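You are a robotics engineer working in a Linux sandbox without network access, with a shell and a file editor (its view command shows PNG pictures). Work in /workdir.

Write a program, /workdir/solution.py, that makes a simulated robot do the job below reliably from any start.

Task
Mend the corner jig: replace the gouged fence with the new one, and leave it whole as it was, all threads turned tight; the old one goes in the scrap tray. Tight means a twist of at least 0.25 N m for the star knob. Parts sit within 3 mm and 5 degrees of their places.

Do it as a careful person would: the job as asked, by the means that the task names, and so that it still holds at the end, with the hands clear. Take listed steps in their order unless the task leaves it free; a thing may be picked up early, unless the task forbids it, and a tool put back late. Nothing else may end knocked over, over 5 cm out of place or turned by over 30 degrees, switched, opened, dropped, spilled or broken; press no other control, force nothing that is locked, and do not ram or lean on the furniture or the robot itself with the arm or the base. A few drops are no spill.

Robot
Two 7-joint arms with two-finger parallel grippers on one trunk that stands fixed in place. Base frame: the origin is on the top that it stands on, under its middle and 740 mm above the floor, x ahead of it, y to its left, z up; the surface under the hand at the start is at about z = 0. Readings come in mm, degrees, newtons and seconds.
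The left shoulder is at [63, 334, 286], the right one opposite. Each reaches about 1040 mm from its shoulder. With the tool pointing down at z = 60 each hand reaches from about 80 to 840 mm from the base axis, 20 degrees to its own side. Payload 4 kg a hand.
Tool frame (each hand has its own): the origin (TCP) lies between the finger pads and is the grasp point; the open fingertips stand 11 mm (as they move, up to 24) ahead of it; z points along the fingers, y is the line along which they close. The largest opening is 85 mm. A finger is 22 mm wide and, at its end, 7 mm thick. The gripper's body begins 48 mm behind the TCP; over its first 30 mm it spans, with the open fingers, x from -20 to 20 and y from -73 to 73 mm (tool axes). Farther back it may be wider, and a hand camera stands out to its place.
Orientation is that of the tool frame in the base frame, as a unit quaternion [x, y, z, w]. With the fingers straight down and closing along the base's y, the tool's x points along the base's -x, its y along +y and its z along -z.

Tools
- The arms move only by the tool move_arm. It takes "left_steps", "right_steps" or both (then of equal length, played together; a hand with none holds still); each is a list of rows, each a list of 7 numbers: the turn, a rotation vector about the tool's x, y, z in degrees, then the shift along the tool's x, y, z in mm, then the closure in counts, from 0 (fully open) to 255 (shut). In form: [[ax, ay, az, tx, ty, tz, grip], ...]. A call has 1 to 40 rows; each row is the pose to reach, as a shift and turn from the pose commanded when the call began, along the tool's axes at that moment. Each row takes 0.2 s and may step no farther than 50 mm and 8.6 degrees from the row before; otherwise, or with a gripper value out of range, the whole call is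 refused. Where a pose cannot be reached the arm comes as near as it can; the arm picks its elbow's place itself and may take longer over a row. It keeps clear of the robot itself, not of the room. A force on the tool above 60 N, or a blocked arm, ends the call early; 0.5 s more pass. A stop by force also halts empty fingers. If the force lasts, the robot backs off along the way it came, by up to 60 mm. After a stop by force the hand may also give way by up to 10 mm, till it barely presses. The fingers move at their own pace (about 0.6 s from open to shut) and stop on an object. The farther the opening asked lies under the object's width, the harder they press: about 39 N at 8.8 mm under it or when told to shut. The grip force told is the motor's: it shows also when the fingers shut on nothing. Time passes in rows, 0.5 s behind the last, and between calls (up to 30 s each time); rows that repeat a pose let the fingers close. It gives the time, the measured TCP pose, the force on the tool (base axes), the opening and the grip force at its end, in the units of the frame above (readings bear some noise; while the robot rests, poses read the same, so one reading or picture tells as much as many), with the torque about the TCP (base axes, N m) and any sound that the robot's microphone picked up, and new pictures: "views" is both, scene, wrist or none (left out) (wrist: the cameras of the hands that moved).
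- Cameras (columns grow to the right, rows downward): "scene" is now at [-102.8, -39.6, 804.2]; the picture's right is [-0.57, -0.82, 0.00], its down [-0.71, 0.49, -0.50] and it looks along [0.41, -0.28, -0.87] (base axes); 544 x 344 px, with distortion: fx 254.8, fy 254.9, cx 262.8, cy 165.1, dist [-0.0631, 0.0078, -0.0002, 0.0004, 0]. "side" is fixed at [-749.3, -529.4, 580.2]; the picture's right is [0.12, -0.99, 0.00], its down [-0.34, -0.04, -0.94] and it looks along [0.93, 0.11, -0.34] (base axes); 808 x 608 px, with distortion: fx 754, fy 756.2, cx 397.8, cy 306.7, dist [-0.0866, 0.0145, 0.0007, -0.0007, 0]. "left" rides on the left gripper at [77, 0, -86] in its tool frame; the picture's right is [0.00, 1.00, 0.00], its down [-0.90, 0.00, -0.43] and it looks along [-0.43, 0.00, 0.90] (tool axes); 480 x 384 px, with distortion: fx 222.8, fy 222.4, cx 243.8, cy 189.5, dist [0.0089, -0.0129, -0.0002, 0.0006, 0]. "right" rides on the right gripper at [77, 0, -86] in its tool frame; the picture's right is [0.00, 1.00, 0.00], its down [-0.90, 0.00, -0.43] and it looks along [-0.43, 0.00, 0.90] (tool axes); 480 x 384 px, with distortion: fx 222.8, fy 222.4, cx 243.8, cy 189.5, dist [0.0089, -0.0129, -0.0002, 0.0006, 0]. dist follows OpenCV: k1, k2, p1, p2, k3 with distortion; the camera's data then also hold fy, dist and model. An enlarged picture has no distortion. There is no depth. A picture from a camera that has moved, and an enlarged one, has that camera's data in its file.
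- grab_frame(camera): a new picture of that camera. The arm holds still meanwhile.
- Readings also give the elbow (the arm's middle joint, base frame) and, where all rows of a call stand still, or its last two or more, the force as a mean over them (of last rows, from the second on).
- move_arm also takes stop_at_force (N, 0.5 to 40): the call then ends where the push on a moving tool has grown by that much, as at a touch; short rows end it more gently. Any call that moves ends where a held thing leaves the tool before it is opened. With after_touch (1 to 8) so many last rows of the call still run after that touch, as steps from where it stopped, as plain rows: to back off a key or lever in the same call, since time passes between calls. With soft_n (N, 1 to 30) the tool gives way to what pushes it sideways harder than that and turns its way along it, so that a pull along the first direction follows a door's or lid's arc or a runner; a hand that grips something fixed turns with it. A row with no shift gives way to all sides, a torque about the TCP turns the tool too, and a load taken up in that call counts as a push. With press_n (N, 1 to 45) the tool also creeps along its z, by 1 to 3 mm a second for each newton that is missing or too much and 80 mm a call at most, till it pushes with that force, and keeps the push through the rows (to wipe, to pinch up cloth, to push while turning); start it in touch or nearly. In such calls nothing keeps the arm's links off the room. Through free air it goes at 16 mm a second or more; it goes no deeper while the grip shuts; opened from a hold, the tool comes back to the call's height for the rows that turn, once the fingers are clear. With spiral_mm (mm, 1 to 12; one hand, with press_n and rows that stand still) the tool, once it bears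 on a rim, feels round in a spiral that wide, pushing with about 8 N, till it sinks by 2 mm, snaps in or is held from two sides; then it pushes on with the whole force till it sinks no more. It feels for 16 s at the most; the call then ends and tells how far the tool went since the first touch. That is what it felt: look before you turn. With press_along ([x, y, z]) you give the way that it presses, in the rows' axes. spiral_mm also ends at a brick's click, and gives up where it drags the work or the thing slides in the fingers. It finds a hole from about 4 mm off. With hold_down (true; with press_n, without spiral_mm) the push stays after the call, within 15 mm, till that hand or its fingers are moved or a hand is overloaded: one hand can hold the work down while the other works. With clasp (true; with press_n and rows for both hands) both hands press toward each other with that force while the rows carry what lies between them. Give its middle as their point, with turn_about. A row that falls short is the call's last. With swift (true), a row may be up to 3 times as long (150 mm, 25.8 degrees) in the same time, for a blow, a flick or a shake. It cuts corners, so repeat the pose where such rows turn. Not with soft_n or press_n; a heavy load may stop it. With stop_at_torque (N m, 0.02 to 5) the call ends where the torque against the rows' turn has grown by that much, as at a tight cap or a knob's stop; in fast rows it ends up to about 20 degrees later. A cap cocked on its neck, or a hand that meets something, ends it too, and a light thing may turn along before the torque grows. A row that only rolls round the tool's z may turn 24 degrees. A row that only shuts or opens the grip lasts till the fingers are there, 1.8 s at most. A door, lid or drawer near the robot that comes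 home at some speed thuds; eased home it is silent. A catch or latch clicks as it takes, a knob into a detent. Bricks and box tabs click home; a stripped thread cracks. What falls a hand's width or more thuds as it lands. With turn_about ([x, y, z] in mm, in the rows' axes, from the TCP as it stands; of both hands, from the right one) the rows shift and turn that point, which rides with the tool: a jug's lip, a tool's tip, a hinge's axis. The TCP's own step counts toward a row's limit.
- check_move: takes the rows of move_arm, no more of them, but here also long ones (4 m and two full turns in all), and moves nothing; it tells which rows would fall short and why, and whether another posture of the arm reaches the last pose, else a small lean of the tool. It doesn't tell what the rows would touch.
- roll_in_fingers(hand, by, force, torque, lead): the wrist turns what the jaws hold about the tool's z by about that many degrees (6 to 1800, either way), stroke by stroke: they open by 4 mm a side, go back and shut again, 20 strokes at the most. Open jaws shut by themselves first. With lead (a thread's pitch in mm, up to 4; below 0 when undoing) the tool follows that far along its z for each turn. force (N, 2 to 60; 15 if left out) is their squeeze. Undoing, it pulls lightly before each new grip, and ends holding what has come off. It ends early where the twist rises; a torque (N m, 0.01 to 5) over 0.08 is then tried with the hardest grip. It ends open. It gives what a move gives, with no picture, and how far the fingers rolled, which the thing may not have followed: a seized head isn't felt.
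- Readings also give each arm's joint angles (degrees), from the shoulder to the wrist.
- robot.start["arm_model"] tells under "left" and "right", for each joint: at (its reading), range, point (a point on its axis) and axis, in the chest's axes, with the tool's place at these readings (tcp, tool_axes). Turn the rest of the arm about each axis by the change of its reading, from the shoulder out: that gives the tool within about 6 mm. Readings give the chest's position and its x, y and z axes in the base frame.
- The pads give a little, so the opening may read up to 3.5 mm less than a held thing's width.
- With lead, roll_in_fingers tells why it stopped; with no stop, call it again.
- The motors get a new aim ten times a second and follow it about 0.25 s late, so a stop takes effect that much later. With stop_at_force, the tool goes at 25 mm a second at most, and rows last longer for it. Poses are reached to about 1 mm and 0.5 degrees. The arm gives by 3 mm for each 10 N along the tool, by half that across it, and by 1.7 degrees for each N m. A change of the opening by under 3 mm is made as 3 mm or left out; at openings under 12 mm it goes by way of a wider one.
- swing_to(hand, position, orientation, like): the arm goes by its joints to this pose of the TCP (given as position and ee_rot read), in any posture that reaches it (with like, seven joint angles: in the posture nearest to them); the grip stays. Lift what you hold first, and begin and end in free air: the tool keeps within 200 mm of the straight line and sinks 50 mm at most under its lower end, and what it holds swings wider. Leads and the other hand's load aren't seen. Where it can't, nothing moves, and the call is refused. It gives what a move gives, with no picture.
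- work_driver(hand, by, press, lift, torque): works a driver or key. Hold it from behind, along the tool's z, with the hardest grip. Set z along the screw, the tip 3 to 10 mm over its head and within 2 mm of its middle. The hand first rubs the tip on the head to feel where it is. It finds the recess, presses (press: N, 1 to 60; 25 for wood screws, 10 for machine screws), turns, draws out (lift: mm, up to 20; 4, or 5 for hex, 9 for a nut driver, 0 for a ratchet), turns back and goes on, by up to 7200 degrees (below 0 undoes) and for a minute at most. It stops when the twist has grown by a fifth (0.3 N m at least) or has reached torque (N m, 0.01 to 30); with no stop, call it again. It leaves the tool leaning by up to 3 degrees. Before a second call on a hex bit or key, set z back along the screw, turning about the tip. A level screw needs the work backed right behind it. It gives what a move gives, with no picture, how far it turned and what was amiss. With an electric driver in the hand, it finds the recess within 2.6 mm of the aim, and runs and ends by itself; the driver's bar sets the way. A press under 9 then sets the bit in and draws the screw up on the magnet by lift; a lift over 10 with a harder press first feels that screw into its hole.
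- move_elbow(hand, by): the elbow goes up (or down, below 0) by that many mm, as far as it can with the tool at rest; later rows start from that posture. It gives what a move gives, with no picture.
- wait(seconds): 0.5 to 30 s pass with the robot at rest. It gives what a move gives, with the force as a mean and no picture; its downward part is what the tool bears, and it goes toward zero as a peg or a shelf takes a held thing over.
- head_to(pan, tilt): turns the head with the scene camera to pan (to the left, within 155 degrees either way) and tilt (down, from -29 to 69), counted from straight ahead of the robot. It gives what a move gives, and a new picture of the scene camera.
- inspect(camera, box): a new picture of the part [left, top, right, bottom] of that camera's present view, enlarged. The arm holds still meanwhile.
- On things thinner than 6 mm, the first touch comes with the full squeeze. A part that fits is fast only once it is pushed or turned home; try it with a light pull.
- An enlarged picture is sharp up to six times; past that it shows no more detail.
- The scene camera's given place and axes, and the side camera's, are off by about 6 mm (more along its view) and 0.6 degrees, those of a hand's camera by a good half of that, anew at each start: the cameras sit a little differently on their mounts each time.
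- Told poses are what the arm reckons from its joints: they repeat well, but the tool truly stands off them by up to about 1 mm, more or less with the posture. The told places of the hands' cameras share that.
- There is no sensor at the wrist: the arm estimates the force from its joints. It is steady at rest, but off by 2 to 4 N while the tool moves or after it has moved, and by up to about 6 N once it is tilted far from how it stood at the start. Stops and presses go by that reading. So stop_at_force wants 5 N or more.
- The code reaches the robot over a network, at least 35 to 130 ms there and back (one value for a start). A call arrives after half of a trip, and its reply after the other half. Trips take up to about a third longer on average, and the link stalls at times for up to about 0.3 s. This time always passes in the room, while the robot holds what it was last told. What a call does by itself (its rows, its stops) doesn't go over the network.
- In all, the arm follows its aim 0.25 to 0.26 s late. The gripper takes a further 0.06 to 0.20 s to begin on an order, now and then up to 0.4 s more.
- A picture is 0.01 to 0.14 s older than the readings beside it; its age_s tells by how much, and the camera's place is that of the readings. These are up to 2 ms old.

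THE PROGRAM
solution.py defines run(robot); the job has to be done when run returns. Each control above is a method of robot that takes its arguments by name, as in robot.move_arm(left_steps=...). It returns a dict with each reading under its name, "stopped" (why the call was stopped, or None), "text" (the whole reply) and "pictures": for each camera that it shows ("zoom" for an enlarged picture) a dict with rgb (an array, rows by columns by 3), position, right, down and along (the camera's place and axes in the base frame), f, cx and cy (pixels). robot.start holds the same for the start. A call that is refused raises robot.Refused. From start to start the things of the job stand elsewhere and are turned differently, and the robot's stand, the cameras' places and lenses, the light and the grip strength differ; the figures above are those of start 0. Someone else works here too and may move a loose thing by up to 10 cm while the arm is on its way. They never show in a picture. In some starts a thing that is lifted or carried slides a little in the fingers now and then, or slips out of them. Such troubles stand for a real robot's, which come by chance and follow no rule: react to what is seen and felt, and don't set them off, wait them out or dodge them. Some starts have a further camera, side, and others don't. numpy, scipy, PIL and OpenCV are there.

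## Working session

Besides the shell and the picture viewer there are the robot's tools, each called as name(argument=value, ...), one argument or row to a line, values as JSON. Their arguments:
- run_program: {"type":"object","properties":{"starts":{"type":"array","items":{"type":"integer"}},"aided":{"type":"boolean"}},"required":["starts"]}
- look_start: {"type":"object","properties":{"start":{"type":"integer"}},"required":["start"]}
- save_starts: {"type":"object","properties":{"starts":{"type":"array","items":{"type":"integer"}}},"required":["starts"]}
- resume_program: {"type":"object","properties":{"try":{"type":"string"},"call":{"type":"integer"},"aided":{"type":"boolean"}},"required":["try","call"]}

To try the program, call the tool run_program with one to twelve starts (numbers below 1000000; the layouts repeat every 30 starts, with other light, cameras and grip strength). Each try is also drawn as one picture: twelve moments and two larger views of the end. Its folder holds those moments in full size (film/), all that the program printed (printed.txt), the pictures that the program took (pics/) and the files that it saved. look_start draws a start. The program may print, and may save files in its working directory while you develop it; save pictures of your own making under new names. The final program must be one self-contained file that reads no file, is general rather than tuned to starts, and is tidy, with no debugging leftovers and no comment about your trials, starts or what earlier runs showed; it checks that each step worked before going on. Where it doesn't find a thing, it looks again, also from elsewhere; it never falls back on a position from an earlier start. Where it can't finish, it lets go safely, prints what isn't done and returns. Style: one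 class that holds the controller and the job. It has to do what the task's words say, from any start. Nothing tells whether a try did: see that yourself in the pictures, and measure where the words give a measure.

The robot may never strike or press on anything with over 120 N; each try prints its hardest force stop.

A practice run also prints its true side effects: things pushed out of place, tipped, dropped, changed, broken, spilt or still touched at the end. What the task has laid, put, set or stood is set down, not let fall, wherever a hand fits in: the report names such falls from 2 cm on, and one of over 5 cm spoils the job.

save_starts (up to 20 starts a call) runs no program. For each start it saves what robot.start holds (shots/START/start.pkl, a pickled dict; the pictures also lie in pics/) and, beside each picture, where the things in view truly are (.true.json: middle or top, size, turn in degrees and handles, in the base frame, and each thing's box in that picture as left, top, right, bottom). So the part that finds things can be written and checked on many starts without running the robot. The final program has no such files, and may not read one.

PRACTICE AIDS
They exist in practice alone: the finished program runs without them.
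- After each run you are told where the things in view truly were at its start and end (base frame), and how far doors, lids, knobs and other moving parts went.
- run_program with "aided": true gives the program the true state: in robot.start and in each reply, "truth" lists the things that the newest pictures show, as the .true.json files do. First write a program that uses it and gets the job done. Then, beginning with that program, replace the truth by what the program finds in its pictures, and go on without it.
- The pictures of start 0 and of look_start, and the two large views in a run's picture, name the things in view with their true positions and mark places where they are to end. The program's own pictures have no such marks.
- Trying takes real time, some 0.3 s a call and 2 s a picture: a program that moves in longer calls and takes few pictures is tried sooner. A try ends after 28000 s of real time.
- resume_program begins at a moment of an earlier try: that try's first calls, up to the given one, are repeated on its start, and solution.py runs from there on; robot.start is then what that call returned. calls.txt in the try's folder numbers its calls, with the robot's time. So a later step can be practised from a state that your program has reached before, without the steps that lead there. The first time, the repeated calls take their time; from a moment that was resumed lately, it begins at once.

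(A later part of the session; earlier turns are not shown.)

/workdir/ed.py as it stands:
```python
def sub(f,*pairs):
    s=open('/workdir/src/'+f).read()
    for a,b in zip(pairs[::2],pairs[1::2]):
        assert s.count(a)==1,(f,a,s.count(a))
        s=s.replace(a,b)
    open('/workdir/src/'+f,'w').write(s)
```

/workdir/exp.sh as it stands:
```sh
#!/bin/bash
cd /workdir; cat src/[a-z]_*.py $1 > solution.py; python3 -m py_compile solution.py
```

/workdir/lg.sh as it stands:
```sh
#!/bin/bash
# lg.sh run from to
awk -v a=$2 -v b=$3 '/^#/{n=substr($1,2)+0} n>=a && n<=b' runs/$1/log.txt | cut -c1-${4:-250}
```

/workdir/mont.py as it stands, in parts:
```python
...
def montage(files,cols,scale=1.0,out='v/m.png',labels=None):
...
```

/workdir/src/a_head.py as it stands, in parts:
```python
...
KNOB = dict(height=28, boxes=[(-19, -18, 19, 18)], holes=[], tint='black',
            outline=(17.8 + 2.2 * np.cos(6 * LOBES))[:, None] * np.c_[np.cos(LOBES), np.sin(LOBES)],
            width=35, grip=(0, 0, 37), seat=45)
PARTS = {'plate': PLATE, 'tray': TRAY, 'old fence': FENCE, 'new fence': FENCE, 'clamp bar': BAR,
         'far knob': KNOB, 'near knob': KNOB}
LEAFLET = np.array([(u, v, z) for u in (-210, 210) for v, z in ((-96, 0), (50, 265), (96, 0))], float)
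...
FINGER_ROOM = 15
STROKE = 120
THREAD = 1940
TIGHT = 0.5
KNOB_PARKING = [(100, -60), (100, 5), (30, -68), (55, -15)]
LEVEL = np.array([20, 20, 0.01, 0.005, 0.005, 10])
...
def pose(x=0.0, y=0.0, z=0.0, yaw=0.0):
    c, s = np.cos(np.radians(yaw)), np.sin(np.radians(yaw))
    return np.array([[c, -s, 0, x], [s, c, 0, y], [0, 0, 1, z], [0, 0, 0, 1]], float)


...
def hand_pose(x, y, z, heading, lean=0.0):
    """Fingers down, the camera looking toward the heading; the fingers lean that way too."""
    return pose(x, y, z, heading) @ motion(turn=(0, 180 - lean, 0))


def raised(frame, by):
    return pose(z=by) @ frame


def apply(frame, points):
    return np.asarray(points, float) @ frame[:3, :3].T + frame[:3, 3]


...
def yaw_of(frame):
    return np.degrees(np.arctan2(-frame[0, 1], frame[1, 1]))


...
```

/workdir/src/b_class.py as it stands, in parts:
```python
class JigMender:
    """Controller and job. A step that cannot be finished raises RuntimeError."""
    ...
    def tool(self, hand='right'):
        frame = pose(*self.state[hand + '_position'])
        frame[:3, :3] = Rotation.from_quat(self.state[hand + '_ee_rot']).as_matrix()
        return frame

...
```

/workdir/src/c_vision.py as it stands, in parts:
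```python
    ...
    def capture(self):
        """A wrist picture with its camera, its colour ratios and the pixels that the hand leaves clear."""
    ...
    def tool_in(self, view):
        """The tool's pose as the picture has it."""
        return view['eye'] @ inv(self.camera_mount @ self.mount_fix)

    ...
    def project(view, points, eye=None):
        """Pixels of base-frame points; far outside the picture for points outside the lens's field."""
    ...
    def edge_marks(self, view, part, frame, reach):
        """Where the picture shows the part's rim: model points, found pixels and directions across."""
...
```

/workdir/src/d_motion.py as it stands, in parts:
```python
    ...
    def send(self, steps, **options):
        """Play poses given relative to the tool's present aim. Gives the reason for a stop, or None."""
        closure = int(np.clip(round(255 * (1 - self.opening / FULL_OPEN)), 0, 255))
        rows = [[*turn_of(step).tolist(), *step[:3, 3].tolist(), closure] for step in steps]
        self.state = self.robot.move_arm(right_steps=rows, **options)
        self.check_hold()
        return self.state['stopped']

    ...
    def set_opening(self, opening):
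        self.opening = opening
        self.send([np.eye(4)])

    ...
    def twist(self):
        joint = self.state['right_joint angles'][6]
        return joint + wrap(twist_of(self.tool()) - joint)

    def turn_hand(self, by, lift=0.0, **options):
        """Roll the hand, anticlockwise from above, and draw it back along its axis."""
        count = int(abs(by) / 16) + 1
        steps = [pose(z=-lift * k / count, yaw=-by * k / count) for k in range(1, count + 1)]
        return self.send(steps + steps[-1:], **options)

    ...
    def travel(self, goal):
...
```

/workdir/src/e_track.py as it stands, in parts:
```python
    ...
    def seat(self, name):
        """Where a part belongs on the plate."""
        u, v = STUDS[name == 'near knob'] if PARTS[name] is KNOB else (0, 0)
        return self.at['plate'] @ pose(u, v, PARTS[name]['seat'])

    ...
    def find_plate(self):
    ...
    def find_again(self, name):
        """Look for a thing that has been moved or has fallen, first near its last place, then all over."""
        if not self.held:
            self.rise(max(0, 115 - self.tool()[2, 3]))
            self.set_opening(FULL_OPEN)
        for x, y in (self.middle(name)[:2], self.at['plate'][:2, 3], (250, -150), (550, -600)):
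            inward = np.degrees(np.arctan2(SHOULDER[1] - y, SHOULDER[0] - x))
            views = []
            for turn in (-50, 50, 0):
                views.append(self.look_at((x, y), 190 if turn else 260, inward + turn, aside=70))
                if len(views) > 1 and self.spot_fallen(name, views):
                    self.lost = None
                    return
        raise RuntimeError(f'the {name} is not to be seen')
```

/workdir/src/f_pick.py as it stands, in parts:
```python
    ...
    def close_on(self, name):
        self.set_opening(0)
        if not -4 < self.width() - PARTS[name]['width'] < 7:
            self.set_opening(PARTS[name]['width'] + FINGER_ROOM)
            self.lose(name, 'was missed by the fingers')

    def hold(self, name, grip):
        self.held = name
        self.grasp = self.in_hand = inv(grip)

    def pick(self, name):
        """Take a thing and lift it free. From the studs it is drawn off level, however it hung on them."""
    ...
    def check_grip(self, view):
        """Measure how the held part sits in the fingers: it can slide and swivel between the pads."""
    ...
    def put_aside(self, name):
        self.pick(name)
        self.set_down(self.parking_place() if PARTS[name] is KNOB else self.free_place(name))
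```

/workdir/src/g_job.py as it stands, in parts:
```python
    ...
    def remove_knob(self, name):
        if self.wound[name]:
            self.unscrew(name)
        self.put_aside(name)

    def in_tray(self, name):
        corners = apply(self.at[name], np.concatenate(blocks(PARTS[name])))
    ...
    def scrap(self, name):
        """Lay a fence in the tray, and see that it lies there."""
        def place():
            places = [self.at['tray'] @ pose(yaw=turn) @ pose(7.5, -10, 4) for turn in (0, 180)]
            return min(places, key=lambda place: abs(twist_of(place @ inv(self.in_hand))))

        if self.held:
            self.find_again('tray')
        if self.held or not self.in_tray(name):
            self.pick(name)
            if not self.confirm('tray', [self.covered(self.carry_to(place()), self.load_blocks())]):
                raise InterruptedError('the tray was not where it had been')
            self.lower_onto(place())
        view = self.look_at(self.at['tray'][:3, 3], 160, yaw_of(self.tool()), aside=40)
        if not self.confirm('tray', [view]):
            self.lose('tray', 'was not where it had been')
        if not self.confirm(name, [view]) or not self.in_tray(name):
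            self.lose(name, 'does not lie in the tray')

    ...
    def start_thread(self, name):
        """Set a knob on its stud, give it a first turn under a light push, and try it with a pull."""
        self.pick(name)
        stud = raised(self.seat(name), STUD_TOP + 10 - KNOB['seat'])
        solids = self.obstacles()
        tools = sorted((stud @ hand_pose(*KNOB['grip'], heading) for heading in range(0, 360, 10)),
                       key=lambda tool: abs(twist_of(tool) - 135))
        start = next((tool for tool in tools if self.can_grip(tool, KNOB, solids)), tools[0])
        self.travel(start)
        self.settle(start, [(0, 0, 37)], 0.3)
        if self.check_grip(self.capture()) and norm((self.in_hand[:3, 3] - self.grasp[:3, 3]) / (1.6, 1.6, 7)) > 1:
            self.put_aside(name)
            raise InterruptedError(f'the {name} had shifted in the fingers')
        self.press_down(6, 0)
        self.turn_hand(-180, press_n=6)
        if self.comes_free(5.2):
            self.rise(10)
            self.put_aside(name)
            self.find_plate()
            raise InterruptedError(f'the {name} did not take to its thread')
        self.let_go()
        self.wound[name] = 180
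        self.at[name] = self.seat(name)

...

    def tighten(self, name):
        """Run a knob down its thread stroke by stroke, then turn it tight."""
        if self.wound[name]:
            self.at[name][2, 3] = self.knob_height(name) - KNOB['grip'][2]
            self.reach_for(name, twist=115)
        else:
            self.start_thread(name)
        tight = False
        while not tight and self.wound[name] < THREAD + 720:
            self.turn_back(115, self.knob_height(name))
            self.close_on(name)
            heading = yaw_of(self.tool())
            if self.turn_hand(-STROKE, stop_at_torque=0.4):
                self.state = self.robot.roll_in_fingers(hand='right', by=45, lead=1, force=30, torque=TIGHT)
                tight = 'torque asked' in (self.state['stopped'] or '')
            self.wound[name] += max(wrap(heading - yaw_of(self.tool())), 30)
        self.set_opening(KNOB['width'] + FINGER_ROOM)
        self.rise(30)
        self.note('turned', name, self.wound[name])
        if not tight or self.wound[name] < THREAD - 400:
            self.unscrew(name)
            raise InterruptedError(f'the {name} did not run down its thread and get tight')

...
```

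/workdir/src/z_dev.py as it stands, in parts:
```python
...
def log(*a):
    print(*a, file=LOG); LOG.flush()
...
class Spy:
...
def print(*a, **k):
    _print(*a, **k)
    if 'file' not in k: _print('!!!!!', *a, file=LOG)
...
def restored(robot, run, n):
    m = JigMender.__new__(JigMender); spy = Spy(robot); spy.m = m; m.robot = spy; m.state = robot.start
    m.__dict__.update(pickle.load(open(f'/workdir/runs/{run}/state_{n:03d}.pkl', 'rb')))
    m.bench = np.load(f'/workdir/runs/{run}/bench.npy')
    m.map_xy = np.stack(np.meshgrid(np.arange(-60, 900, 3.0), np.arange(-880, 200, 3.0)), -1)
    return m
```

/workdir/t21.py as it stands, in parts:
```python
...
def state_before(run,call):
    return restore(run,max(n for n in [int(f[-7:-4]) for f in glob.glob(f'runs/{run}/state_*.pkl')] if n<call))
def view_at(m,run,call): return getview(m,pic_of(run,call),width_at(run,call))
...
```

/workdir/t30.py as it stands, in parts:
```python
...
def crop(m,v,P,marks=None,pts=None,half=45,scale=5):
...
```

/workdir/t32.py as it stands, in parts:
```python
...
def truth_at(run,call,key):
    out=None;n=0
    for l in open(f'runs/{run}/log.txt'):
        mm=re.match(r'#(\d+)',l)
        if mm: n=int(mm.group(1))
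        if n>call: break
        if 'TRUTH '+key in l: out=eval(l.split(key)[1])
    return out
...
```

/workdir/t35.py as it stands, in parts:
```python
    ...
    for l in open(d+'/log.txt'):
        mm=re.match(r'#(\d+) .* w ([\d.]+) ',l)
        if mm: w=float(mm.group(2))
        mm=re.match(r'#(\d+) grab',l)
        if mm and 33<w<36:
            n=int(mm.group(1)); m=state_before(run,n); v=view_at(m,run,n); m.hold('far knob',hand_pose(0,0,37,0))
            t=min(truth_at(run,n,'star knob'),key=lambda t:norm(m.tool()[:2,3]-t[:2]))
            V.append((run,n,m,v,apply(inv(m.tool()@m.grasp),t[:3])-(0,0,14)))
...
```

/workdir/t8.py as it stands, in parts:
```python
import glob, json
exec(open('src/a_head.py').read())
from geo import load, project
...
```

```bash
cd /workdir && ./lg.sh 018_start9 470 486 200; tail -1 runs/018_start9/log.txt; tail -1 runs/017_start9/log.txt; cat > t36.py <<'EOF'
from t32 import *
ims=[]
for d in sorted(glob.glob('runs/018_start*')):
    run=d[5:]; w=0; out=[]
    for l in open(d+'/log.txt'):
        mm=re.match(r'#(\d+) .* w ([\d.]+) ',l)
        if mm: w=float(mm.group(2))
        mm=re.match(r'#(\d+) grab',l)
        if mm and 33<w<36:
            n=int(mm.group(1)); m=state_before(run,n); v=view_at(m,run,n); m.hold('far knob',hand_pose(0,0,37,0))
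            t=min(truth_at(run,n,'star knob'),key=lambda t:norm(m.tool()[:2,3]-t[:2]))
            m.check_grip(v); d_=m.in_hand[:3,3]-m.grasp[:3,3]; tt=apply(inv(m.tool()),t[:3])-(0,0,23)
            out.append(f'{n}:({d_[0]:.1f},{d_[2]:.1f}|{tt[0]:.1f},{tt[2]:.1f})')
            if (run,n) in (('018_start9',485),('018_start9',507),('018_start6',370),('018_start16',362)):
                T=m.tool_in(v)@m.grasp; pts,px,ac,sh=m.edge_marks(v,KNOB,T,4); ims.append(crop(m,v,apply(T,(0,0,22)),px,m.project(v,apply(T,pts))))
    print(run,*out[:9])
montage(ims,4,1,'v/m.png')
EOF
python t36.py
```

```text
#470 t763 move 4x [ -0.1  -0.   -0.   -0.2  -0.1  -0.1 106. ]  -> [ 389.3 -501.5   53.7] h135.4 l0.2 F [0.2, -0.7, -1.6] w 49.3 J [-28  32   0 120 -16] 
#471 t765 move 4x [ -0.   -0.    0.    0.2   0.   -0.1 106. ]  -> [ 390.  -501.9   53.7] h135.4 l0.3 F [0.0, -0.1, -1.4] w 49.3 J [-27  32   0 120 -17] 
#472 t766 move 1x [  0.   0.   0.   0.   0.   0. 255.]  -> [ 390.  -501.9   53.8] h135.4 l0.3 F [0.2, -0.2, -1.2] w 34.6 J [-27  32   0 120 -17] 
#473 t768 move 2x [ -0.   -0.    0.    0.1   0.  -27.  255. ] {'stop_at_force': 14} -> [ 389.9 -501.6   81.4] h135.4 l0.3 F [-1.3, -0.1, -2.6] w 34.6 J [-28  29  -1 119 -18] 
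      TRUTH star knob [(390.0, -502.0, 58.0, 15.0, 0), (277.0, -349.0, 59.0, -118.0, 0)]
#474 t772 move 20x [   0.5    0.1 -129.   -37.8  -91.3  -18.   255. ]  -> [ 426.7 -410.8   98.7] h-95.6 l0.5 F [-0.5, -1.1, -0.6] w 34.6 J [-39  32 -36 116  70] 
      TRUTH star knob [(427.0, -411.0, 76.0, 144.0, 0), (277.0, -349.0, 59.0, -118.0, 0)]
#475 t774 move 7x [ -0.2  -0.4 -40.7  32.2   3.8  -0.1 255. ]  -> [ 433.9 -378.6   99. ] h-55.0 l0.3 F [-1.0, 0.5, -0.5] w 34.6 J [-41  36 -48 116  95] 
      TRUTH star knob [(434.0, -379.0, 76.0, -175.0, 1), (277.0, -349.0, 59.0, -118.0, 0)]
#476 t776 move 4x [  0.3   0.1  -0.2  -0.2  -0.5  -0.  255. ]  -> [ 433.8 -379.9   99.6] h-54.6 l0.4 F [-0.9, 0.0, 0.0] w 34.6 J [-40  36 -47 115  95] 
      TRUTH star knob [(434.0, -380.0, 77.0, -175.0, 1), (277.0, -349.0, 59.0, -118.0, 0)]
#477 t777 move 4x [ -0.1   0.1   0.1   0.4   0.1   0.3 255. ]  -> [ 433.2 -378.9   98.9] h-54.8 l0.2 F [-0.3, 0.0, -0.4] w 34.6 J [-41  36 -48 115  96] 
      TRUTH star knob [(433.0, -379.0, 76.0, -175.0, 0), (277.0, -349.0, 59.0, -118.0, 0)]
#478 t778 move 4x [ -0.   -0.1   0.   -0.1   0.1  -0.  255. ]  -> [ 433.8 -379.1   99.3] h-54.6 l0.2 F [0.2, 0.1, -0.2] w 34.6 J [-41  36 -48 115  96] 
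      TRUTH star knob [(434.0, -379.0, 76.0, -175.0, 0), (277.0, -349.0, 59.0, -118.0, 0)]
#479 grab_frame
      TRUTH star knob [(434.0, -380.0, 76.0, -175.0, 0), (277.0, -349.0, 59.0, -118.0, 0)]
   grip far knob centre [ 432.68 -377.76   76.58] [-174.61    1.48] share 1.00 [  2.33  -0.08  -0.26 -60.     1.67]
#480 t781 move 10x [  -0.2   -0.1   50.2  -74.1 -107.1   18.7  255. ]  -> [ 388.2 -501.4   80.2] h-104.9 l0.4 F [-0.3, 0.8, -0.3] w 34.6 J [-51  33 -33 118  74] 
      TRUTH star knob [(388.0, -502.0, 57.0, 135.0, 0), (277.0, -349.0, 59.0, -118.0, 0)]
#481 grab_frame
      TRUTH star knob [(388.0, -502.0, 57.0, 135.0, 1), (277.0, -349.0, 59.0, -118.0, 0)]
   grip far knob centre [ 388.43 -501.29   56.6 ] [135.05   3.07] share 1.00 [  1.39   0.1    0.63 -59.93   2.95]
#482 t782 move 1x [  0.4   1.4  -0.    0.6   1.1   0.  255. ]  -> [ 390.5 -501.6   80.6] h-105.0 l1.3 F [-0.7, 1.2, -0.5] w 34.6 J [-53  34 -34 117  75] 
      TRUTH star knob [(391.0, -502.0, 58.0, 135.0, 1), (277.0, -349.0, 59.0, -118.0, 0)]
#483 t784 move 2x [ -0.2  -0.   -0.1  -0.5  -1.1  31.6 255. ] {'stop_at_force': 7} -> [ 389.4 -500.3   53.9] h-104.8 l1.2 F [-0.6, 1.0, 0.1] w 34.6 J [-50  37 -30 119  73] stopped in row 2 (right hand
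      TRUTH star knob [(389.0, -500.0, 31.0, 135.0, 1), (277.0, -349.0, 59.0, -118.0, 0)]
#484 t786 move 1x [  0.   0.   0.   0.   0.   0. 109.]  -> [ 389.4 -500.3   53.8] h-104.8 l1.2 F [-0.8, 0.7, -0.4] w 48.3 J [-50  37 -30 119  73] 
      TRUTH star knob [(389.0, -500.0, 31.0, 135.0, 0), (277.0, -349.0, 59.0, -118.0, 0)]
#485 t786 move 2x [ -0.   -0.    0.    0.7  -0.  -35.  109. ]  -> [ 389.1 -501.2   89.3] h-104.8 l1.1 F [0.2, 0.4, -3.1] w 48.3 J [-54  33 -35 117  76] 
!!!!! the far knob had shifted in the fingers; trying again
#486 t788 move 1x [0. 0. 0. 0. 0. 0. 0.]  -> [ 389.5 -500.2   89.1] h-104.8 l1.2 F [0.0, 0.5, -2.9] w 85.1 J [-53  33 -35 117  76] 
mount [-0.93 -1.4   3.68] [0.14 0.29 0.2 ]
mount [-1.05 -1.38  3.71] [0.17 0.34 0.09]
018_start0 123:(0.5,-0.8|0.9,-1.3) 233:(-0.2,-0.8|-0.5,-1.0) 384:(1.3,3.3|0.1,4.2) 472:(1.3,-0.9|0.3,0.3)
018_start1 124:(0.3,-1.0|-1.0,-0.5) 234:(-0.5,-1.2|-1.0,-1.5) 414:(0.8,-0.2|-0.8,-0.3) 517:(0.8,0.6|-0.3,0.5) 524:(0.6,0.7|1.2,0.6) 543:(1.3,-0.7|-0.6,-0.7)
018_start14 124:(0.8,-1.2|0.4,0.0) 235:(0.2,-1.5|-0.2,-1.0) 358:(1.3,2.2|-0.0,3.7) 444:(0.4,-0.9|-0.9,0.4)
018_start15 126:(0.6,-1.5|0.5,-1.1) 234:(-0.1,-1.2|0.0,-0.4) 350:(0.8,-0.0|-0.2,1.4) 438:(0.6,-0.4|-0.3,0.7)
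018_start16 123:(1.1,-1.5|0.5,-0.4) 232:(0.2,-1.6|-0.2,-1.2) 356:(1.6,-1.0|-0.1,0.9) 358:(0.9,-0.6|-0.2,0.8) 375:(1.4,0.9|0.3,2.5) 455:(1.6,-0.9|0.6,1.1) 457:(1.0,-0.4|0.2,0.1) 476:(1.1,0.3|0.1,1.9)
018_start17 125:(0.4,-1.5|-0.0,-0.5) 232:(0.4,-2.0|0.7,-2.1) 350:(0.8,-0.7|-0.3,0.4) 433:(1.0,0.0|-1.1,0.9)
018_start3 136:(0.1,-1.3|-1.1,0.0) 245:(-0.9,-1.5|-1.9,-0.5) 364:(0.8,-0.6|0.3,0.5) 451:(0.3,-0.8|-0.3,0.6)
018_start4 127:(0.1,-1.2|-0.2,-1.0) 236:(-0.3,-0.9|-0.0,-0.6) 378:(0.6,-0.1|-0.9,0.5) 460:(1.5,0.2|-0.2,0.8)
018_start6 126:(1.2,-1.4|1.2,-1.1) 235:(-0.3,-1.0|-0.1,-0.8) 364:(1.9,0.2|0.5,1.2) 366:(1.3,0.7|0.5,1.7) 383:(0.8,-0.2|-0.1,0.5) 467:(1.1,-0.4|-0.0,0.5)
018_start7 125:(1.7,-2.1|1.0,-1.0) 233:(-0.2,-1.1|-0.7,-1.1) 349:(1.2,-0.8|-0.5,0.5) 434:(1.5,-0.9|1.0,-0.1)
018_start8 125:(-0.4,-0.9|0.1,-0.6) 232:(-0.7,-1.1|-0.6,-0.6) 348:(0.0,-0.1|-0.4,0.1) 428:(0.5,-0.6|0.3,0.4)
018_start9 124:(1.0,-0.7|0.8,-1.0) 231:(0.4,0.6|0.4,0.5) 369:(2.2,0.7|0.1,0.9) 371:(0.8,1.7|0.2,1.0) 392:(1.2,-0.1|-0.5,0.4) 479:(1.9,-0.5|-0.7,0.5) 481:(0.8,0.4|0.1,0.6) 501:(2.1,-0.2|-0.6,0.5) 503:(0.9,0.9|-0.1,0.7)Traceback (most recent call last):
  File "/workdir/t36.py", line 17, in <module>
    montage(ims,4,1,'v/m.png')
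    ~~~~~~~^^^^^^^^^^^^^^^^^^^
  File "/workdir/mont.py", line 4, in montage
    h=max(i.shape[0] for i in ims); w=max(i.shape[1] for i in ims)
ValueError: max() iterable argument is empty
```

View /workdir/v/m.png

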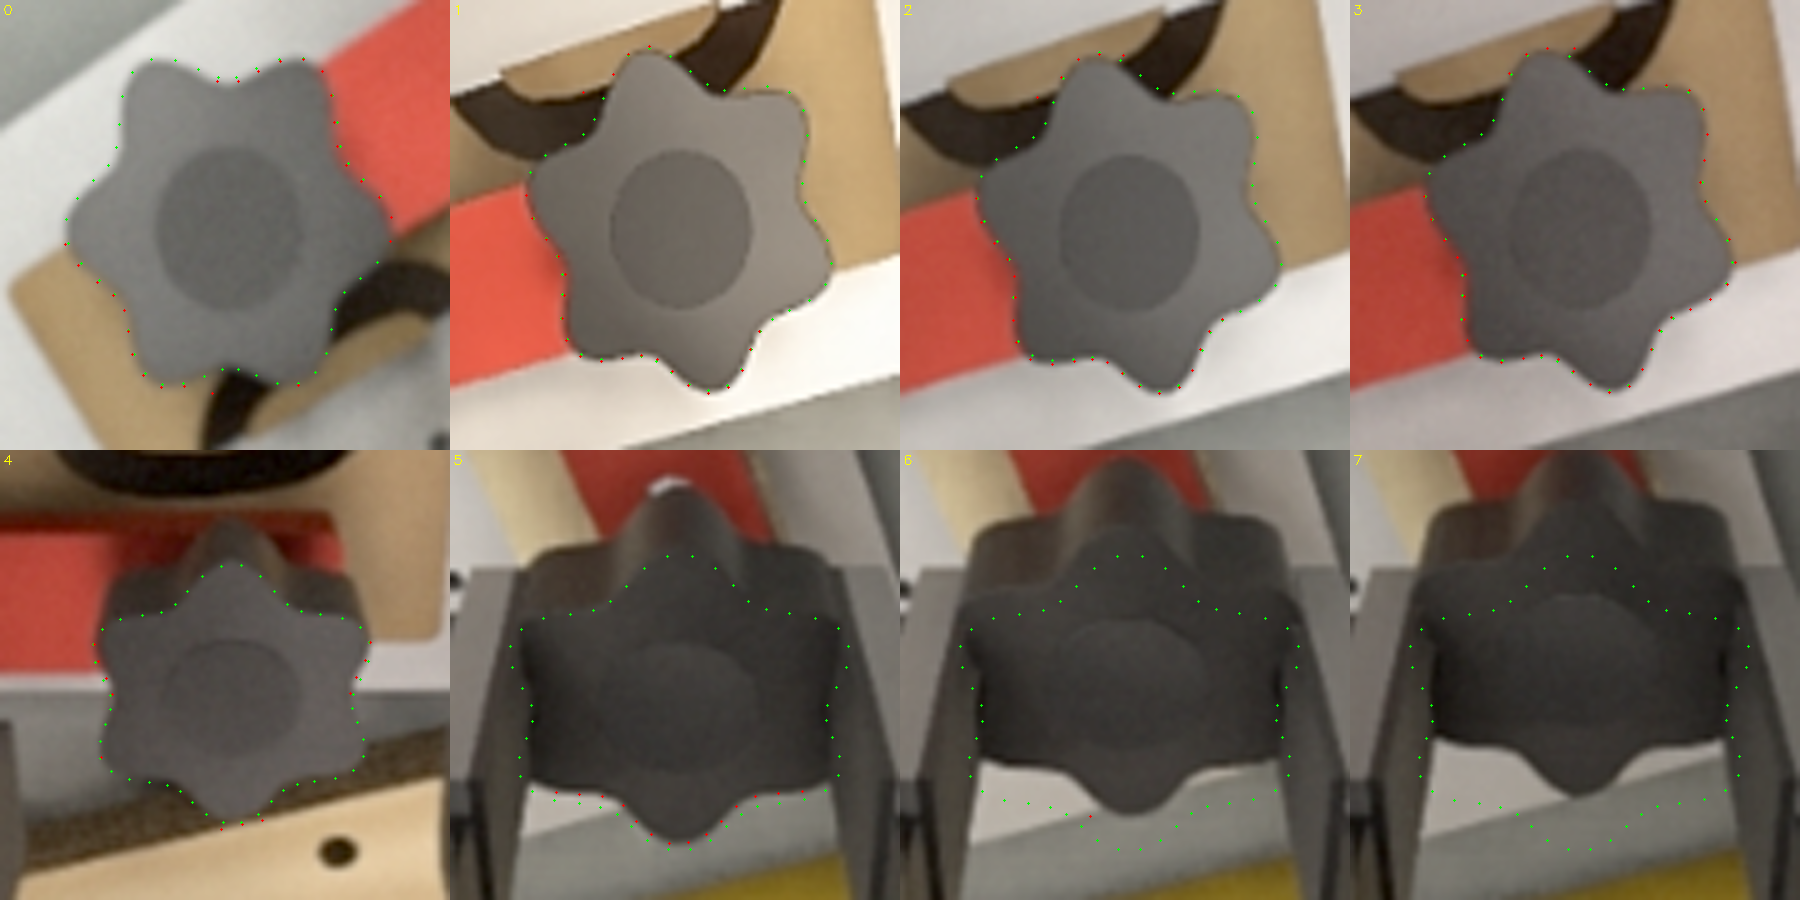

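```bash
cd /workdir && ./lg.sh 018_start1 478 532 190 | grep -v "^#.* 4x \|spot "; ./lg.sh 018_start9 268 277 190| grep -v "spot "; ./lg.sh 018_start16 272 283 190 | grep -v "spot "
```

```text
#478 t755 move 1x [  0.   0.   0.   0.   0.   0. 255.]  -> [ 277.5 -347.2   83.8] h-44.7 l0.1 F [-3.0, -2.2, 0.3] w 34.8 J [-39  22 -42 144  99] 
      TRUTH star knob [(389.0, -501.0, 31.0, 15.0, 0), (277.0, -347.0, 59.0, 135.0, 0)]
#479 t757 move 9x [  0.   0. 120.   0.   0.  -0. 255.] {'stop_at_torque': 0.4} -> [ 277.4 -347.2   83.7] h-111.0 l0.0 F [-3.3, -0.6, 0.1] w 34.8 J [-24  18 -23 144  52] stopped in row 6 (rig
      TRUTH star knob [(389.0, -501.0, 31.0, 15.0, 0), (277.0, -347.0, 59.0, 69.0, 0)]
#480 t769 roll   {'by': 45, 'lead': 1, 'force': 30, 'torque': 0.5} -> [ 278.  -342.    82.8] h-113.8 l0.7 F [1.6, -1.1, 3.3] w 51.6 J [-20  18 -21 145  46] the twist at the wrist rose to the
      TRUTH new fence [(359.0, -374.0, 26.0, -45.0, 0)]
      TRUTH clamp bar [(357.0, -360.0, 40.0, -45.0, 0)]
      TRUTH star knob [(391.0, -494.0, 31.0, 15.0, 0), (279.0, -340.0, 59.0, 65.0, 0)]
      TRUTH jig plate [(362.0, -381.0, 26.0, -45.0, 0)]
#481 t769 move 1x [  0.   0.   0.   0.   0.   0. 106.]  -> [ 278.  -342.    82.8] h-113.8 l0.7 F [1.5, -1.3, 3.3] w 51.6 J [-20  18 -21 145  46] 
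#482 t770 move 2x [  0.   -0.    0.   -0.2   0.3 -30.  106. ]  -> [ 277.8 -341.6  113.2] h-113.8 l0.8 F [1.5, -1.8, -0.7] w 51.6 J [-26  11 -28 142  54] 
   turned near knob 1931.1953037644967
===== tighten the far knob
#483 t772 move 1x [0. 0. 0. 0. 0. 0. 0.]  -> [ 277.9 -341.7  113. ] h-113.8 l0.8 F [1.5, -1.8, -0.7] w 85.2 J [-26  12 -27 142  54] 
#484 t775 move 16x [  0.9  -0.2 110.8 -71.9  94.8   0.7   0. ]  -> [ 335.9 -446.2  113.4] h135.4 l0.1 F [-1.7, -2.0, 1.8] w 85.2 J [-20  18   4 129 -19] 
#485 grab_frame
   confirm far knob centre [ 389.71 -497.15   31.  ] [46.63  0.  ] share 0.33 
!!!!! the far knob was not where it had been; trying again
#486 t776 move 1x [ 0.  -0.  -0.  -0.  -0.  -1.6  0. ]  -> [ 335.9 -446.2  115.7] h135.5 l0.1 F [-1.1, -2.0, 0.4] w 85.2 J [-20  17   4 129 -19] 
#487 t777 move 1x [0. 0. 0. 0. 0. 0. 0.]  -> [ 335.7 -446.1  115.4] h135.5 l0.1 F [-1.1, -2.1, 0.3] w 85.2 J [-20  17   4 129 -19] 
#488 t779 move 5x [ -0.1   0.1  32.7  70.8  -3.9 -74.6   0. ]  -> [ 388.9 -492.3  190.6] h102.7 l0.2 F [-1.5, -1.8, -1.4] w 85.2 J [-16  16  13 111 -46] 
#489 grab_frame
#490 t782 move 15x [   0.3    0.1 -100.1    9.     7.1    0.6    0. ]  -> [ 383.9 -503.   189.7] h-157.2 l0.1 F [-0.6, -1.9, -0.1] w 85.2 J [-33  16  -6 111  49] 
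#491 grab_frame
   confirm far knob centre [ 391.53 -492.93   27.02] [15.19  1.67] share 0.95 
#492 t786 move 1x [0. 0. 0. 0. 0. 0. 0.]  -> [ 384.  -503.   189.7] h-157.2 l0.1 F [-0.5, -1.8, -0.2] w 85.2 J [-33  16  -6 111  49] 
#493 t789 move 10x [  0.    0.1  67.6 -17.9 -77.4  79.8   0. ]  -> [ 336.8 -438.4  109.6] h135.2 l0.0 F [0.7, -1.1, 1.2] w 85.2 J [-15  18   8 130 -18] 
#494 grab_frame
   confirm far knob centre [ 391.79 -492.88   27.03] [15.65  1.67] share 0.90 
#496 t791 move 1x [  0.   0.   0.   0.   0.   0. 106.]  -> [ 391.9 -493.6   79.9] h135.6 l2.0 F [-1.2, -1.6, -0.3] w 49.2 J [-24  28   4 121 -11] 
#497 grab_frame
   confirm far knob centre [ 390.45 -492.07   26.99] [15.02  1.67] share 0.62 
!!!!! the far knob has been moved; trying again
#498 t793 move 2x [  0.    0.    0.    0.7  -1.  -35.1 106. ]  -> [ 391.5 -492.6  115.7] h135.6 l2.0 F [-1.4, -1.8, 2.1] w 49.2 J [-23  23   5 119 -12] 
#499 t794 move 1x [0. 0. 0. 0. 0. 0. 0.]  -> [ 391.9 -493.   115.4] h135.6 l2.0 F [-1.1, -2.0, 1.8] w 85.2 J [-23  23   5 119 -12] 
#500 t796 move 5x [ -1.9  -0.7  31.8  -4.8  -5.5 -74.6   0. ]  -> [ 389.7 -486.3  190. ] h103.6 l0.1 F [0.7, -1.5, -0.8] w 85.2 J [-14  16  15 112 -45] 
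#501 grab_frame
#502 t799 move 15x [  -0.     0.1 -100.2    8.1    6.8   -0.     0. ]  -> [ 385.1 -495.5  189.6] h-155.8 l0.3 F [-0.6, -0.5, -0.7] w 85.2 J [-30  16  -4 111  49] 
#503 grab_frame
   confirm far knob centre [ 391.69 -492.84   28.59] [15.69  0.6 ] share 0.95 
#504 t803 move 1x [0. 0. 0. 0. 0. 0. 0.]  -> [ 385.2 -495.5  189.8] h-155.9 l0.3 F [-0.4, 0.2, -0.1] w 85.2 J [-30  16  -4 111  49] 
#505 t806 move 10x [  0.3   0.1  68.4 -20.8 -71.5  75.7   0. ]  -> [ 336.6 -438.7  114.1] h135.4 l0.3 F [0.2, -1.6, -0.6] w 85.2 J [-14  17  10 130 -16] 
#506 grab_frame
   confirm far knob centre [ 391.49 -493.06   31.  ] [15.61  0.  ] share 0.98 
#508 t808 move 1x [  0.   0.   0.   0.   0.   0. 106.]  -> [ 391.7 -493.6   84.1] h135.5 l0.1 F [-0.2, -1.6, -0.4] w 49.2 J [-20  28   9 119 -10] 
#509 grab_frame
   confirm far knob centre [ 392.2  -493.91   31.  ] [15.98  0.  ] share 0.85 
#510 t811 move 2x [ -0.   -0.1  -0.1  -0.6  -0.2  30.1 106. ] {'stop_at_force': 10} -> [ 391.4 -492.9   54.3] h136.0 l0.0 F [-0.2, 0.5, 1.5] w 49.2 J [-21  32   8 120  -9] 
#511 t812 move 1x [  0.   0.   0.   0.   0.   0. 255.]  -> [ 391.4 -492.6   54.3] h136.0 l0.0 F [-0.5, 0.1, 2.0] w 34.4 J [-21  32   8 120  -9] 
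      TRUTH star knob [(391.0, -493.0, 31.0, 16.0, 0), (279.0, -340.0, 59.0, 65.0, 0)]
#512 t813 move 2x [  0.   0.   0.   0.   0. -27. 255.] {'stop_at_force': 14} -> [ 391.8 -492.9   81.4] h136.0 l0.0 F [1.2, -1.4, -1.7] w 34.4 J [-20  28   9 119 -10] 
      TRUTH star knob [(391.0, -493.0, 58.0, 16.0, 0), (279.0, -340.0, 59.0, 65.0, 0)]
#513 t818 move 20x [  -0.    -0.  -128.7  -34.2  -86.7  -17.6  255. ]  -> [ 428.2 -406.5   99.4] h-95.3 l0.2 F [0.1, -2.3, -0.8] w 34.4 J [-31  30 -26 116  77] 
      TRUTH star knob [(428.0, -407.0, 76.0, 145.0, 0), (279.0, -340.0, 59.0, 65.0, 0)]
#514 t820 move 7x [ -0.1  -0.2 -40.6  29.1   3.4   0.5 255. ]  -> [ 433.7 -378.1   98.2] h-55.0 l0.4 F [-1.6, -2.4, -1.9] w 34.4 J [-35  33 -38 116 102] 
      TRUTH star knob [(434.0, -379.0, 75.0, -175.0, 0), (279.0, -340.0, 59.0, 65.0, 0)]
      TRUTH star knob [(434.0, -378.0, 76.0, -175.0, 0), (279.0, -340.0, 59.0, 65.0, 0)]
#517 grab_frame
   grip far knob centre [ 433.66 -376.28   75.29] [-174.7     2.41] share 0.89 [  2.68   0.32   1.24 -59.95   2.65]
#518 t826 move 15x [  0.   0.   0.   0.   0.   0. 255.] {'press_n': 6} -> [ 435.2 -377.8   89.2] h-54.6 l0.3 F [-1.3, -1.6, 5.8] w 34.4 J [-34  34 -38 116 102] 
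      TRUTH star knob [(435.0, -378.0, 66.0, -175.0, 0), (279.0, -340.0, 59.0, 65.0, 0)]
#519 t830 move 15x [  0.   0.   0.   0.   0.   0. 255.] {'press_n': 6} -> [ 435.4 -377.8   89.2] h-54.6 l0.3 F [-1.3, -1.5, 5.8] w 34.4 J [-34  34 -38 116 102] 
#520 t835 move 13x [  0.   0. 180.   0.   0.  -0. 255.] {'press_n': 6} -> [ 434.8 -377.5   89.3] h125.4 l0.4 F [-2.3, -2.0, 8.0] w 34.4 J [  2  28  13 117 -36] 
      TRUTH star knob [(435.0, -378.0, 66.0, 5.0, 1), (279.0, -340.0, 59.0, 65.0, 0)]
#521 t836 move 3x [  0.    0.    0.    0.    0.   -5.2 255. ]  -> [ 434.6 -378.2   92. ] h125.4 l0.3 F [-0.1, -4.4, -0.7] w 34.4 J [  2  28  13 117 -36] 
      TRUTH star knob [(434.0, -379.0, 68.0, 5.0, 0), (279.0, -340.0, 59.0, 65.0, 0)]
#522 t837 move 1x [  0.    0.   -0.   -0.1   0.  -10.  255. ]  -> [ 434.  -378.3  102.1] h125.4 l0.3 F [0.0, -2.9, -1.2] w 34.4 J [  3  27  14 116 -37] 
      TRUTH star knob [(434.0, -379.0, 79.0, 5.0, 0), (279.0, -340.0, 59.0, 65.0, 0)]
#523 t840 move 8x [  0.1   0.3  -9.9  74.3 106.3  20.3 255. ]  -> [ 390.5 -500.3   81.8] h135.2 l0.4 F [-1.1, -1.4, 1.2] w 34.4 J [-19  28  11 119  -9] 
      TRUTH star knob [(390.0, -501.0, 58.0, 15.0, 1), (279.0, -340.0, 59.0, 65.0, 0)]
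#524 grab_frame
      TRUTH star knob [(391.0, -501.0, 59.0, 15.0, 1), (279.0, -340.0, 59.0, 65.0, 0)]
   grip far knob centre [ 391.43 -500.51   58.35] [15.2   2.17] share 1.00 [  1.67  -0.57   0.47 -59.97   2.4 ]
#525 t840 move 1x [  0.3  -0.4  -0.    0.1   0.3   0.  255. ]  -> [ 390.5 -500.4   81.4] h135.2 l0.4 F [0.6, -0.6, -0.6] w 34.4 J [-20  29  10 119  -8] 
      TRUTH star knob [(390.0, -501.0, 58.0, 15.0, 0), (279.0, -340.0, 59.0, 65.0, 0)]
#526 t842 move 2x [ -0.3   0.1  -0.    0.2   0.4  33.3 255. ] {'stop_at_force': 7} -> [ 390.2 -500.3   54.1] h135.2 l0.4 F [-1.6, -0.5, 2.1] w 34.4 J [-21  32   9 120  -6] stopped in row 2 (
      TRUTH star knob [(390.0, -501.0, 31.0, 15.0, 0), (279.0, -340.0, 59.0, 65.0, 0)]
#527 t844 move 1x [  0.   0.   0.   0.   0.   0. 109.]  -> [ 390.2 -500.2   54. ] h135.2 l0.4 F [-1.4, -0.8, 1.5] w 48.4 J [-21  32   9 120  -6] 
#528 t845 move 2x [  0.    0.    0.   -0.1  -0.2 -35.  109. ]  -> [ 390.2 -500.4   89.4] h135.2 l0.4 F [0.5, -3.1, -0.9] w 48.4 J [-20  28  11 118  -8] 
#529 t846 move 5x [  -0.3    0.2   -0.1 -107.1  -30.1  -35.   109. ]  -> [ 335.4 -403.5  124.7] h135.2 l0.5 F [0.8, -0.4, 1.1] w 48.4 J [ -4  15  12 131 -24] 
#530 grab_frame
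!!!!! the far knob did not take to its thread; trying again
#531 t848 move 1x [0. 0. 0. 0. 0. 0. 0.]  -> [ 335.9 -403.5  124.3] h135.2 l0.3 F [0.1, -0.4, 1.6] w 85.2 J [ -5  15  12 131 -24] 
#532 t849 move 2x [ 0.3  0.   0.2 25.8 25.1 11.1  0. ]  -> [ 335.8 -440.1  113.4] h135.2 l0.2 F [0.2, 0.0, 1.1] w 85.2 J [-12  17  12 130 -15] 
#268 t423 move 1x [ 0.  0.  0.  0.  0.  0. 94.]  -> [ 585.3 -526.1   32.2] h135.1 l0.3 F [-0.4, 0.0, -0.5] w 54.4 J [-14  51  12  82 -15] 
#269 t424 move 2x [  0.    0.   -0.    0.2   0.1 -39.8  94. ]  -> [ 585.1 -525.9   72.1] h135.2 l0.3 F [-0.5, 0.9, -2.3] w 54.4 J [-13  47  13  80 -16] 
#270 t425 move 4x [  0.1  -0.3   0.   -9.7  39.7 -87.9  94. ]  -> [ 550.  -546.8  160.6] h135.1 l0.2 F [0.4, 0.6, -1.3] w 54.4 J [-16  38  14  80 -13] 
#271 grab_frame
   confirm tray centre [ 575.55 -571.9    17.5 ] [-44.95   0.  ] share 0.94 
   confirm old fence centre [ 570.55 -578.59   13.  ] [-45.05   0.  ] share 0.47 
!!!!! the old fence does not lie in the tray; trying again
#272 t426 move 1x [ 0. -0.  0.  0. -0. -0. 94.]  -> [ 550.3 -546.6  160.1] h135.1 l0.3 F [0.5, 0.7, -1.3] w 54.4 J [-16  38  14  80 -13] 
#273 t428 move 1x [0. 0. 0. 0. 0. 0. 0.]  -> [ 550.3 -546.6  160.1] h135.1 l0.3 F [0.4, 0.7, -1.3] w 85.1 J [-16  38  14  80 -13] 
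#274 t429 move 5x [ -0.1   0.2  28.3  10.7 -16.4 -29.9   0. ]  -> [ 569.6 -543.   190.3] h106.5 l0.2 F [0.3, 0.3, -1.9] w 85.1 J [-11  39  22  74 -40] 
#275 grab_frame
#276 t433 move 15x [   0.2   -0.1 -100.3    7.9    6.9    0.3    0. ]  -> [ 565.3 -552.8  189.7] h-153.0 l0.2 F [-0.4, 0.5, -0.1] w 85.1 J [-26  38  -4  73  49] 
#277 grab_frame
   confirm old fence centre [ 570.49 -578.91   13.62] [-44.89   0.14] share 0.69 
#272 grab_frame
   confirm tray centre [ 572.63 -570.3    17.5 ] [-45.08   0.  ] share 1.00 
   confirm old fence centre [ 573.  -580.8   13. ] [-44.48   0.  ] share 0.83 
===== fit the new fence
#273 t434 move 1x [0. 0. 0. 0. 0. 0. 0.]  -> [ 550.3 -548.6  160.2] h135.3 l0.3 F [1.0, 2.0, 0.6] w 85.2 J [-20  38   6  80 -17] 
#274 t439 move 20x [   0.2    0.3 -106.6 -469.3  -61.3   72.1    0. ]  -> [ 258.6 -176.8   87.3] h-117.8 l0.3 F [1.1, 1.8, 1.5] w 85.2 J [ 19  20 -23 138   5] 
      TRUTH new fence [(183.0, -97.0, 9.0, 161.0, 0)]
#275 grab_frame
      TRUTH new fence [(180.0, -84.0, 9.0, 166.0, 0)]
   confirm new fence centre [ 199.2  -136.96    9.  ] [151.74   0.  ] share 0.01 
!!!!! the new fence was not where it had been; trying again
#276 t440 move 2x [ -0.    0.   -0.   -0.1  -0.  -27.7   0. ]  -> [ 258.4 -176.6  115.9] h-118.0 l0.1 F [2.1, 1.2, 2.4] w 85.2 J [ 15  15 -27 136  10] 
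      TRUTH new fence [(173.0, -49.0, 9.0, 174.0, 0)]
#277 t441 move 1x [0. 0. 0. 0. 0. 0. 0.]  -> [ 258.5 -176.6  115.5] h-118.0 l0.1 F [2.0, 1.2, 2.5] w 85.2 J [ 15  15 -27 136  10] 
#278 t443 move 5x [ -0.    0.1  33.5  51.8  -8.4 -74.6   0. ]  -> [ 275.2 -126.9  190.1] h-151.6 l0.5 F [0.8, 1.0, -1.4] w 85.2 J [ 22   9 -24 122 -21] 
#279 grab_frame
#280 t444 move 6x [  0.4  -0.3 -40.2 -18.2 -50.5  -0.2   0. ]  -> [234.9 -91.3 190.4] h-111.3 l0.2 F [0.1, 1.9, 0.0] w 85.2 J [ 24  10 -33 122   8] 
#281 grab_frame
   confirm new fence centre [172.54 -49.31   9.52] [173.76   0.16] share 1.00 
#282 t448 move 1x [0. 0. 0. 0. 0. 0. 0.]  -> [234.9 -91.3 190.4] h-111.3 l0.2 F [1.1, 1.7, 2.4] w 85.2 J [ 24  10 -33 122   8] 
#283 t452 move 16x [  -0.    -0.3 -105.1  -22.5  -34.1  102.5    0. ]  -> [194.  -99.5  88. ] h-6.0 l0.2 F [0.2, 0.2, -0.3] w 85.2 J [ 22  28 -49 135  71] 
```

```bash
cd /workdir && ls runs/018_start1/state* | tr '\n' ' '; cat > e3.py <<'EOF'
def run(robot):
    m = restored(robot, '018_start1', 393); m.opening = 0; m.held = None
    def tq(tag): print(tag, 'h %.1f' % yaw_of(m.tool()), m.state['right_torque'], m.state['right_wrist_force'], m.state['stopped'])
    tq('start')
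    print(m.turn_hand(-STROKE, stop_at_torque=0.4)); tq('stop')
    m.send([np.eye(4)] * 3); tq('still')
    m.set_opening(50); tq('open')
    m.send([np.eye(4)] * 3); tq('still')
    for k in range(3):
        m.set_opening(0); tq('shut')
        m.send([pose(yaw=2 * i) for i in range(1, 16)], stop_at_torque=0.45); tq('slow')
        m.set_opening(50); tq('open')
EOF
grep -n "=====" runs/018_start1/log.txt | tail -4; n=$(ls runs/018_start1/state_*.pkl | sed 's/.*_\([0-9]*\).pkl/\1/' | awk '$1<478' | tail -1); sed -i "s/393/$((10#$n))/" e3.py; ./exp.sh e3.py
```

```text
runs/018_start1/state_000.pkl runs/018_start1/state_001.pkl runs/018_start1/state_010.pkl runs/018_start1/state_020.pkl runs/018_start1/state_128.pkl runs/018_start1/state_238.pkl runs/018_start1/state_274.pkl runs/018_start1/state_293.pkl runs/018_start1/state_356.pkl runs/018_start1/state_395.pkl runs/018_start1/state_482.pkl runs/018_start1/state_611.pkl 585:===== put back the clamp bar
660:===== tighten the near knob
786:===== tighten the far knob
979:===== check the work
```

resume_program(
  try="runs/018_start1",
  call=478,
  aided=true,
)

```text
start 1: the program ran to its end; ended at 771 s after 13 calls; force stops 0; side effects: none; picture: runs/019_start1/film.png
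truly, at the start (base frame, mm): new fence middle [138.0, -199.0, 9.0], turned -60.0 degrees; clamp bar middle [356.0, -367.0, 40.0], turned -45.0 degrees; star knob middle [434.0, -379.0, 59.0], turned -45.0 degrees; star knob middle [278.0, -347.0, 59.0], turned -45.0 degrees; gouged fence middle [358.0, -381.0, 26.0], turned -45.0 degrees; scrap tray top [573.0, -572.0, 4.0], turned -45.0 degrees; jig leaflet middle [450.0, -163.0, 133.0], turned -43.0 degrees; jig plate middle [361.0, -388.0, 26.0], turned -45.0 degrees; scrap tray middle [573.0, -572.0, 18.0], turned -45.0 degrees
truly, at the end (base frame, mm): new fence middle [357.0, -381.0, 26.0], turned -45.0 degrees; clamp bar middle [356.0, -366.0, 40.0], turned -45.0 degrees; star knob middle [389.0, -501.0, 31.0], turned 15.0 degrees; star knob middle [277.0, -348.0, 59.0], turned 67.0 degrees; gouged fence middle [570.0, -577.0, 13.0], turned -45.0 degrees; scrap tray top [573.0, -572.0, 4.0], turned -45.0 degrees; jig plate middle [361.0, -388.0, 26.0], turned -45.0 degrees; jig leaflet middle [450.0, -163.0, 133.0], turned -43.0 degrees; scrap tray middle [573.0, -572.0, 18.0], turned -45.0 degrees
start h -44.7 [0.05, -0.24, 0.15] [-3.0, -2.2, 0.3] None
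stopped in row 6 (right hand): the torque grew by the amount asked; the commanded pose is now the measured one
stop h -111.0 [0.06, -0.77, -0.34] [-3.3, -0.6, 0.1] stopped in row 6 (right hand): the torque grew by the amount asked; the commanded pose is now the measured one
still h -110.5 [-0.26, -0.45, -0.37] [-1.0, -0.8, -0.2] None
open h -110.5 [0.06, -0.16, -0.04] [-0.9, -1.4, 0.3] None
still h -110.5 [0.03, -0.15, -0.01] [-0.8, -1.3, 0.2] None
shut h -110.6 [0.31, 0.44, -0.15] [0.3, -2.2, 2.1] None
slow h -111.4 [0.39, 0.1, -0.19] [-0.6, -0.8, 4.4] stopped in row 3 (right hand): the torque grew by the amount asked; the commanded pose is now the measured one
open h -110.8 [-0.07, -0.06, -0.03] [0.1, -0.9, 0.4] None
shut h -110.8 [-0.15, 0.55, -0.15] [1.3, -0.7, 1.1] None
slow h -112.3 [0.21, -0.4, -0.25] [-0.4, -0.3, 1.2] stopped in row 3 (right hand): the torque grew by the amount asked; the commanded pose is now the measured one
open h -111.2 [0.15, 0.28, -0.02] [2.5, -1.5, 1.4] None
shut h -111.4 [0.22, 0.89, -0.2] [3.1, -2.3, 5.0] None
slow h -112.8 [-0.32, -0.5, -0.18] [0.8, 1.5, 1.4] stopped in row 3 (right hand): the torque grew by the amount asked; the commanded pose is now the measured one
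open h -112.8 [-0.19, 0.21, 0.05] [2.4, 1.0, 1.2] None
```

```bash
cd /workdir && grep -c "roll  " runs/018_start*/log.txt | tr '\n' ' '; grep -h "turned" runs/018_start*/log.txt | awk '{printf "%d ", $4}'; python - <<'EOF'
from ed import sub
sub('a_head.py', "TIGHT = 0.5\n", "TIGHT = 0.55\n")
sub('g_job.py',
"""        if self.check_grip(self.capture()) and norm((self.in_hand[:3, 3] - self.grasp[:3, 3]) / (1.6, 1.6, 7)) > 1:
            self.put_aside(name)
            raise InterruptedError(f'the {name} had shifted in the fingers')
""", "",
"""            self.put_aside(name)
            self.find_plate()
            raise InterruptedError(f'the {name} did not take""", """            self.put_aside(name)
            raise InterruptedError(f'the {name} did not take""",
"""        self.pick(name)
        stud = raised""", """        if not self.held:
            self.find_plate()
        self.pick(name)
        stud = raised""",
"""    def tighten(self, name):""", """    def turn_tight(self, name):
        \"\"\"Take a fresh grip, free of twist, and turn on slowly. Tells whether the knob bore the full twist.\"\"\"
        self.set_opening(KNOB['width'] + FINGER_ROOM)
        self.close_on(name)
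        return 'torque' in (self.send([pose(yaw=by) for by in range(2, 31, 2)], stop_at_torque=TIGHT) or '')

    def tighten(self, name):""",
"""            if self.turn_hand(-STROKE, stop_at_torque=0.4):
                self.state = self.robot.roll_in_fingers(hand='right', by=45, lead=1, force=30, torque=TIGHT)
                tight = 'torque asked' in (self.state['stopped'] or '')
""", """            if self.turn_hand(-STROKE, stop_at_torque=0.4):
                tight = self.turn_tight(name)
""")
EOF
cat > e4.py <<'EOF'
def run(robot):
    spy = Spy(robot); m = JigMender(spy); spy.m = m
    plan = m.plan()[:4]
    def hop():
        name = 'far knob'
        m.pick(name)
        m.travel(raised(m.seat(name), 17) @ inv(m.in_hand))
        m.turn_hand(60); m.turn_hand(-60)
        m.put_aside(name)
    m.plan = lambda: plan + [('hop', hop)] * 14
    m.run()
EOF
./exp.sh e4.py
```

```text
runs/018_start0/log.txt:2 runs/018_start1/log.txt:2 runs/018_start14/log.txt:3 runs/018_start15/log.txt:2 runs/018_start16/log.txt:2 runs/018_start17/log.txt:2 runs/018_start3/log.txt:2 runs/018_start4/log.txt:2 runs/018_start6/log.txt:2 runs/018_start7/log.txt:2 runs/018_start8/log.txt:2 runs/018_start9/log.txt:1 1927 1934 1931 1930 1933 2073 1933 1931 1933 1932 1937 2020 1929 1927 1929 1931 1930 1926 1932 1936 1929 1931 1933 
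```

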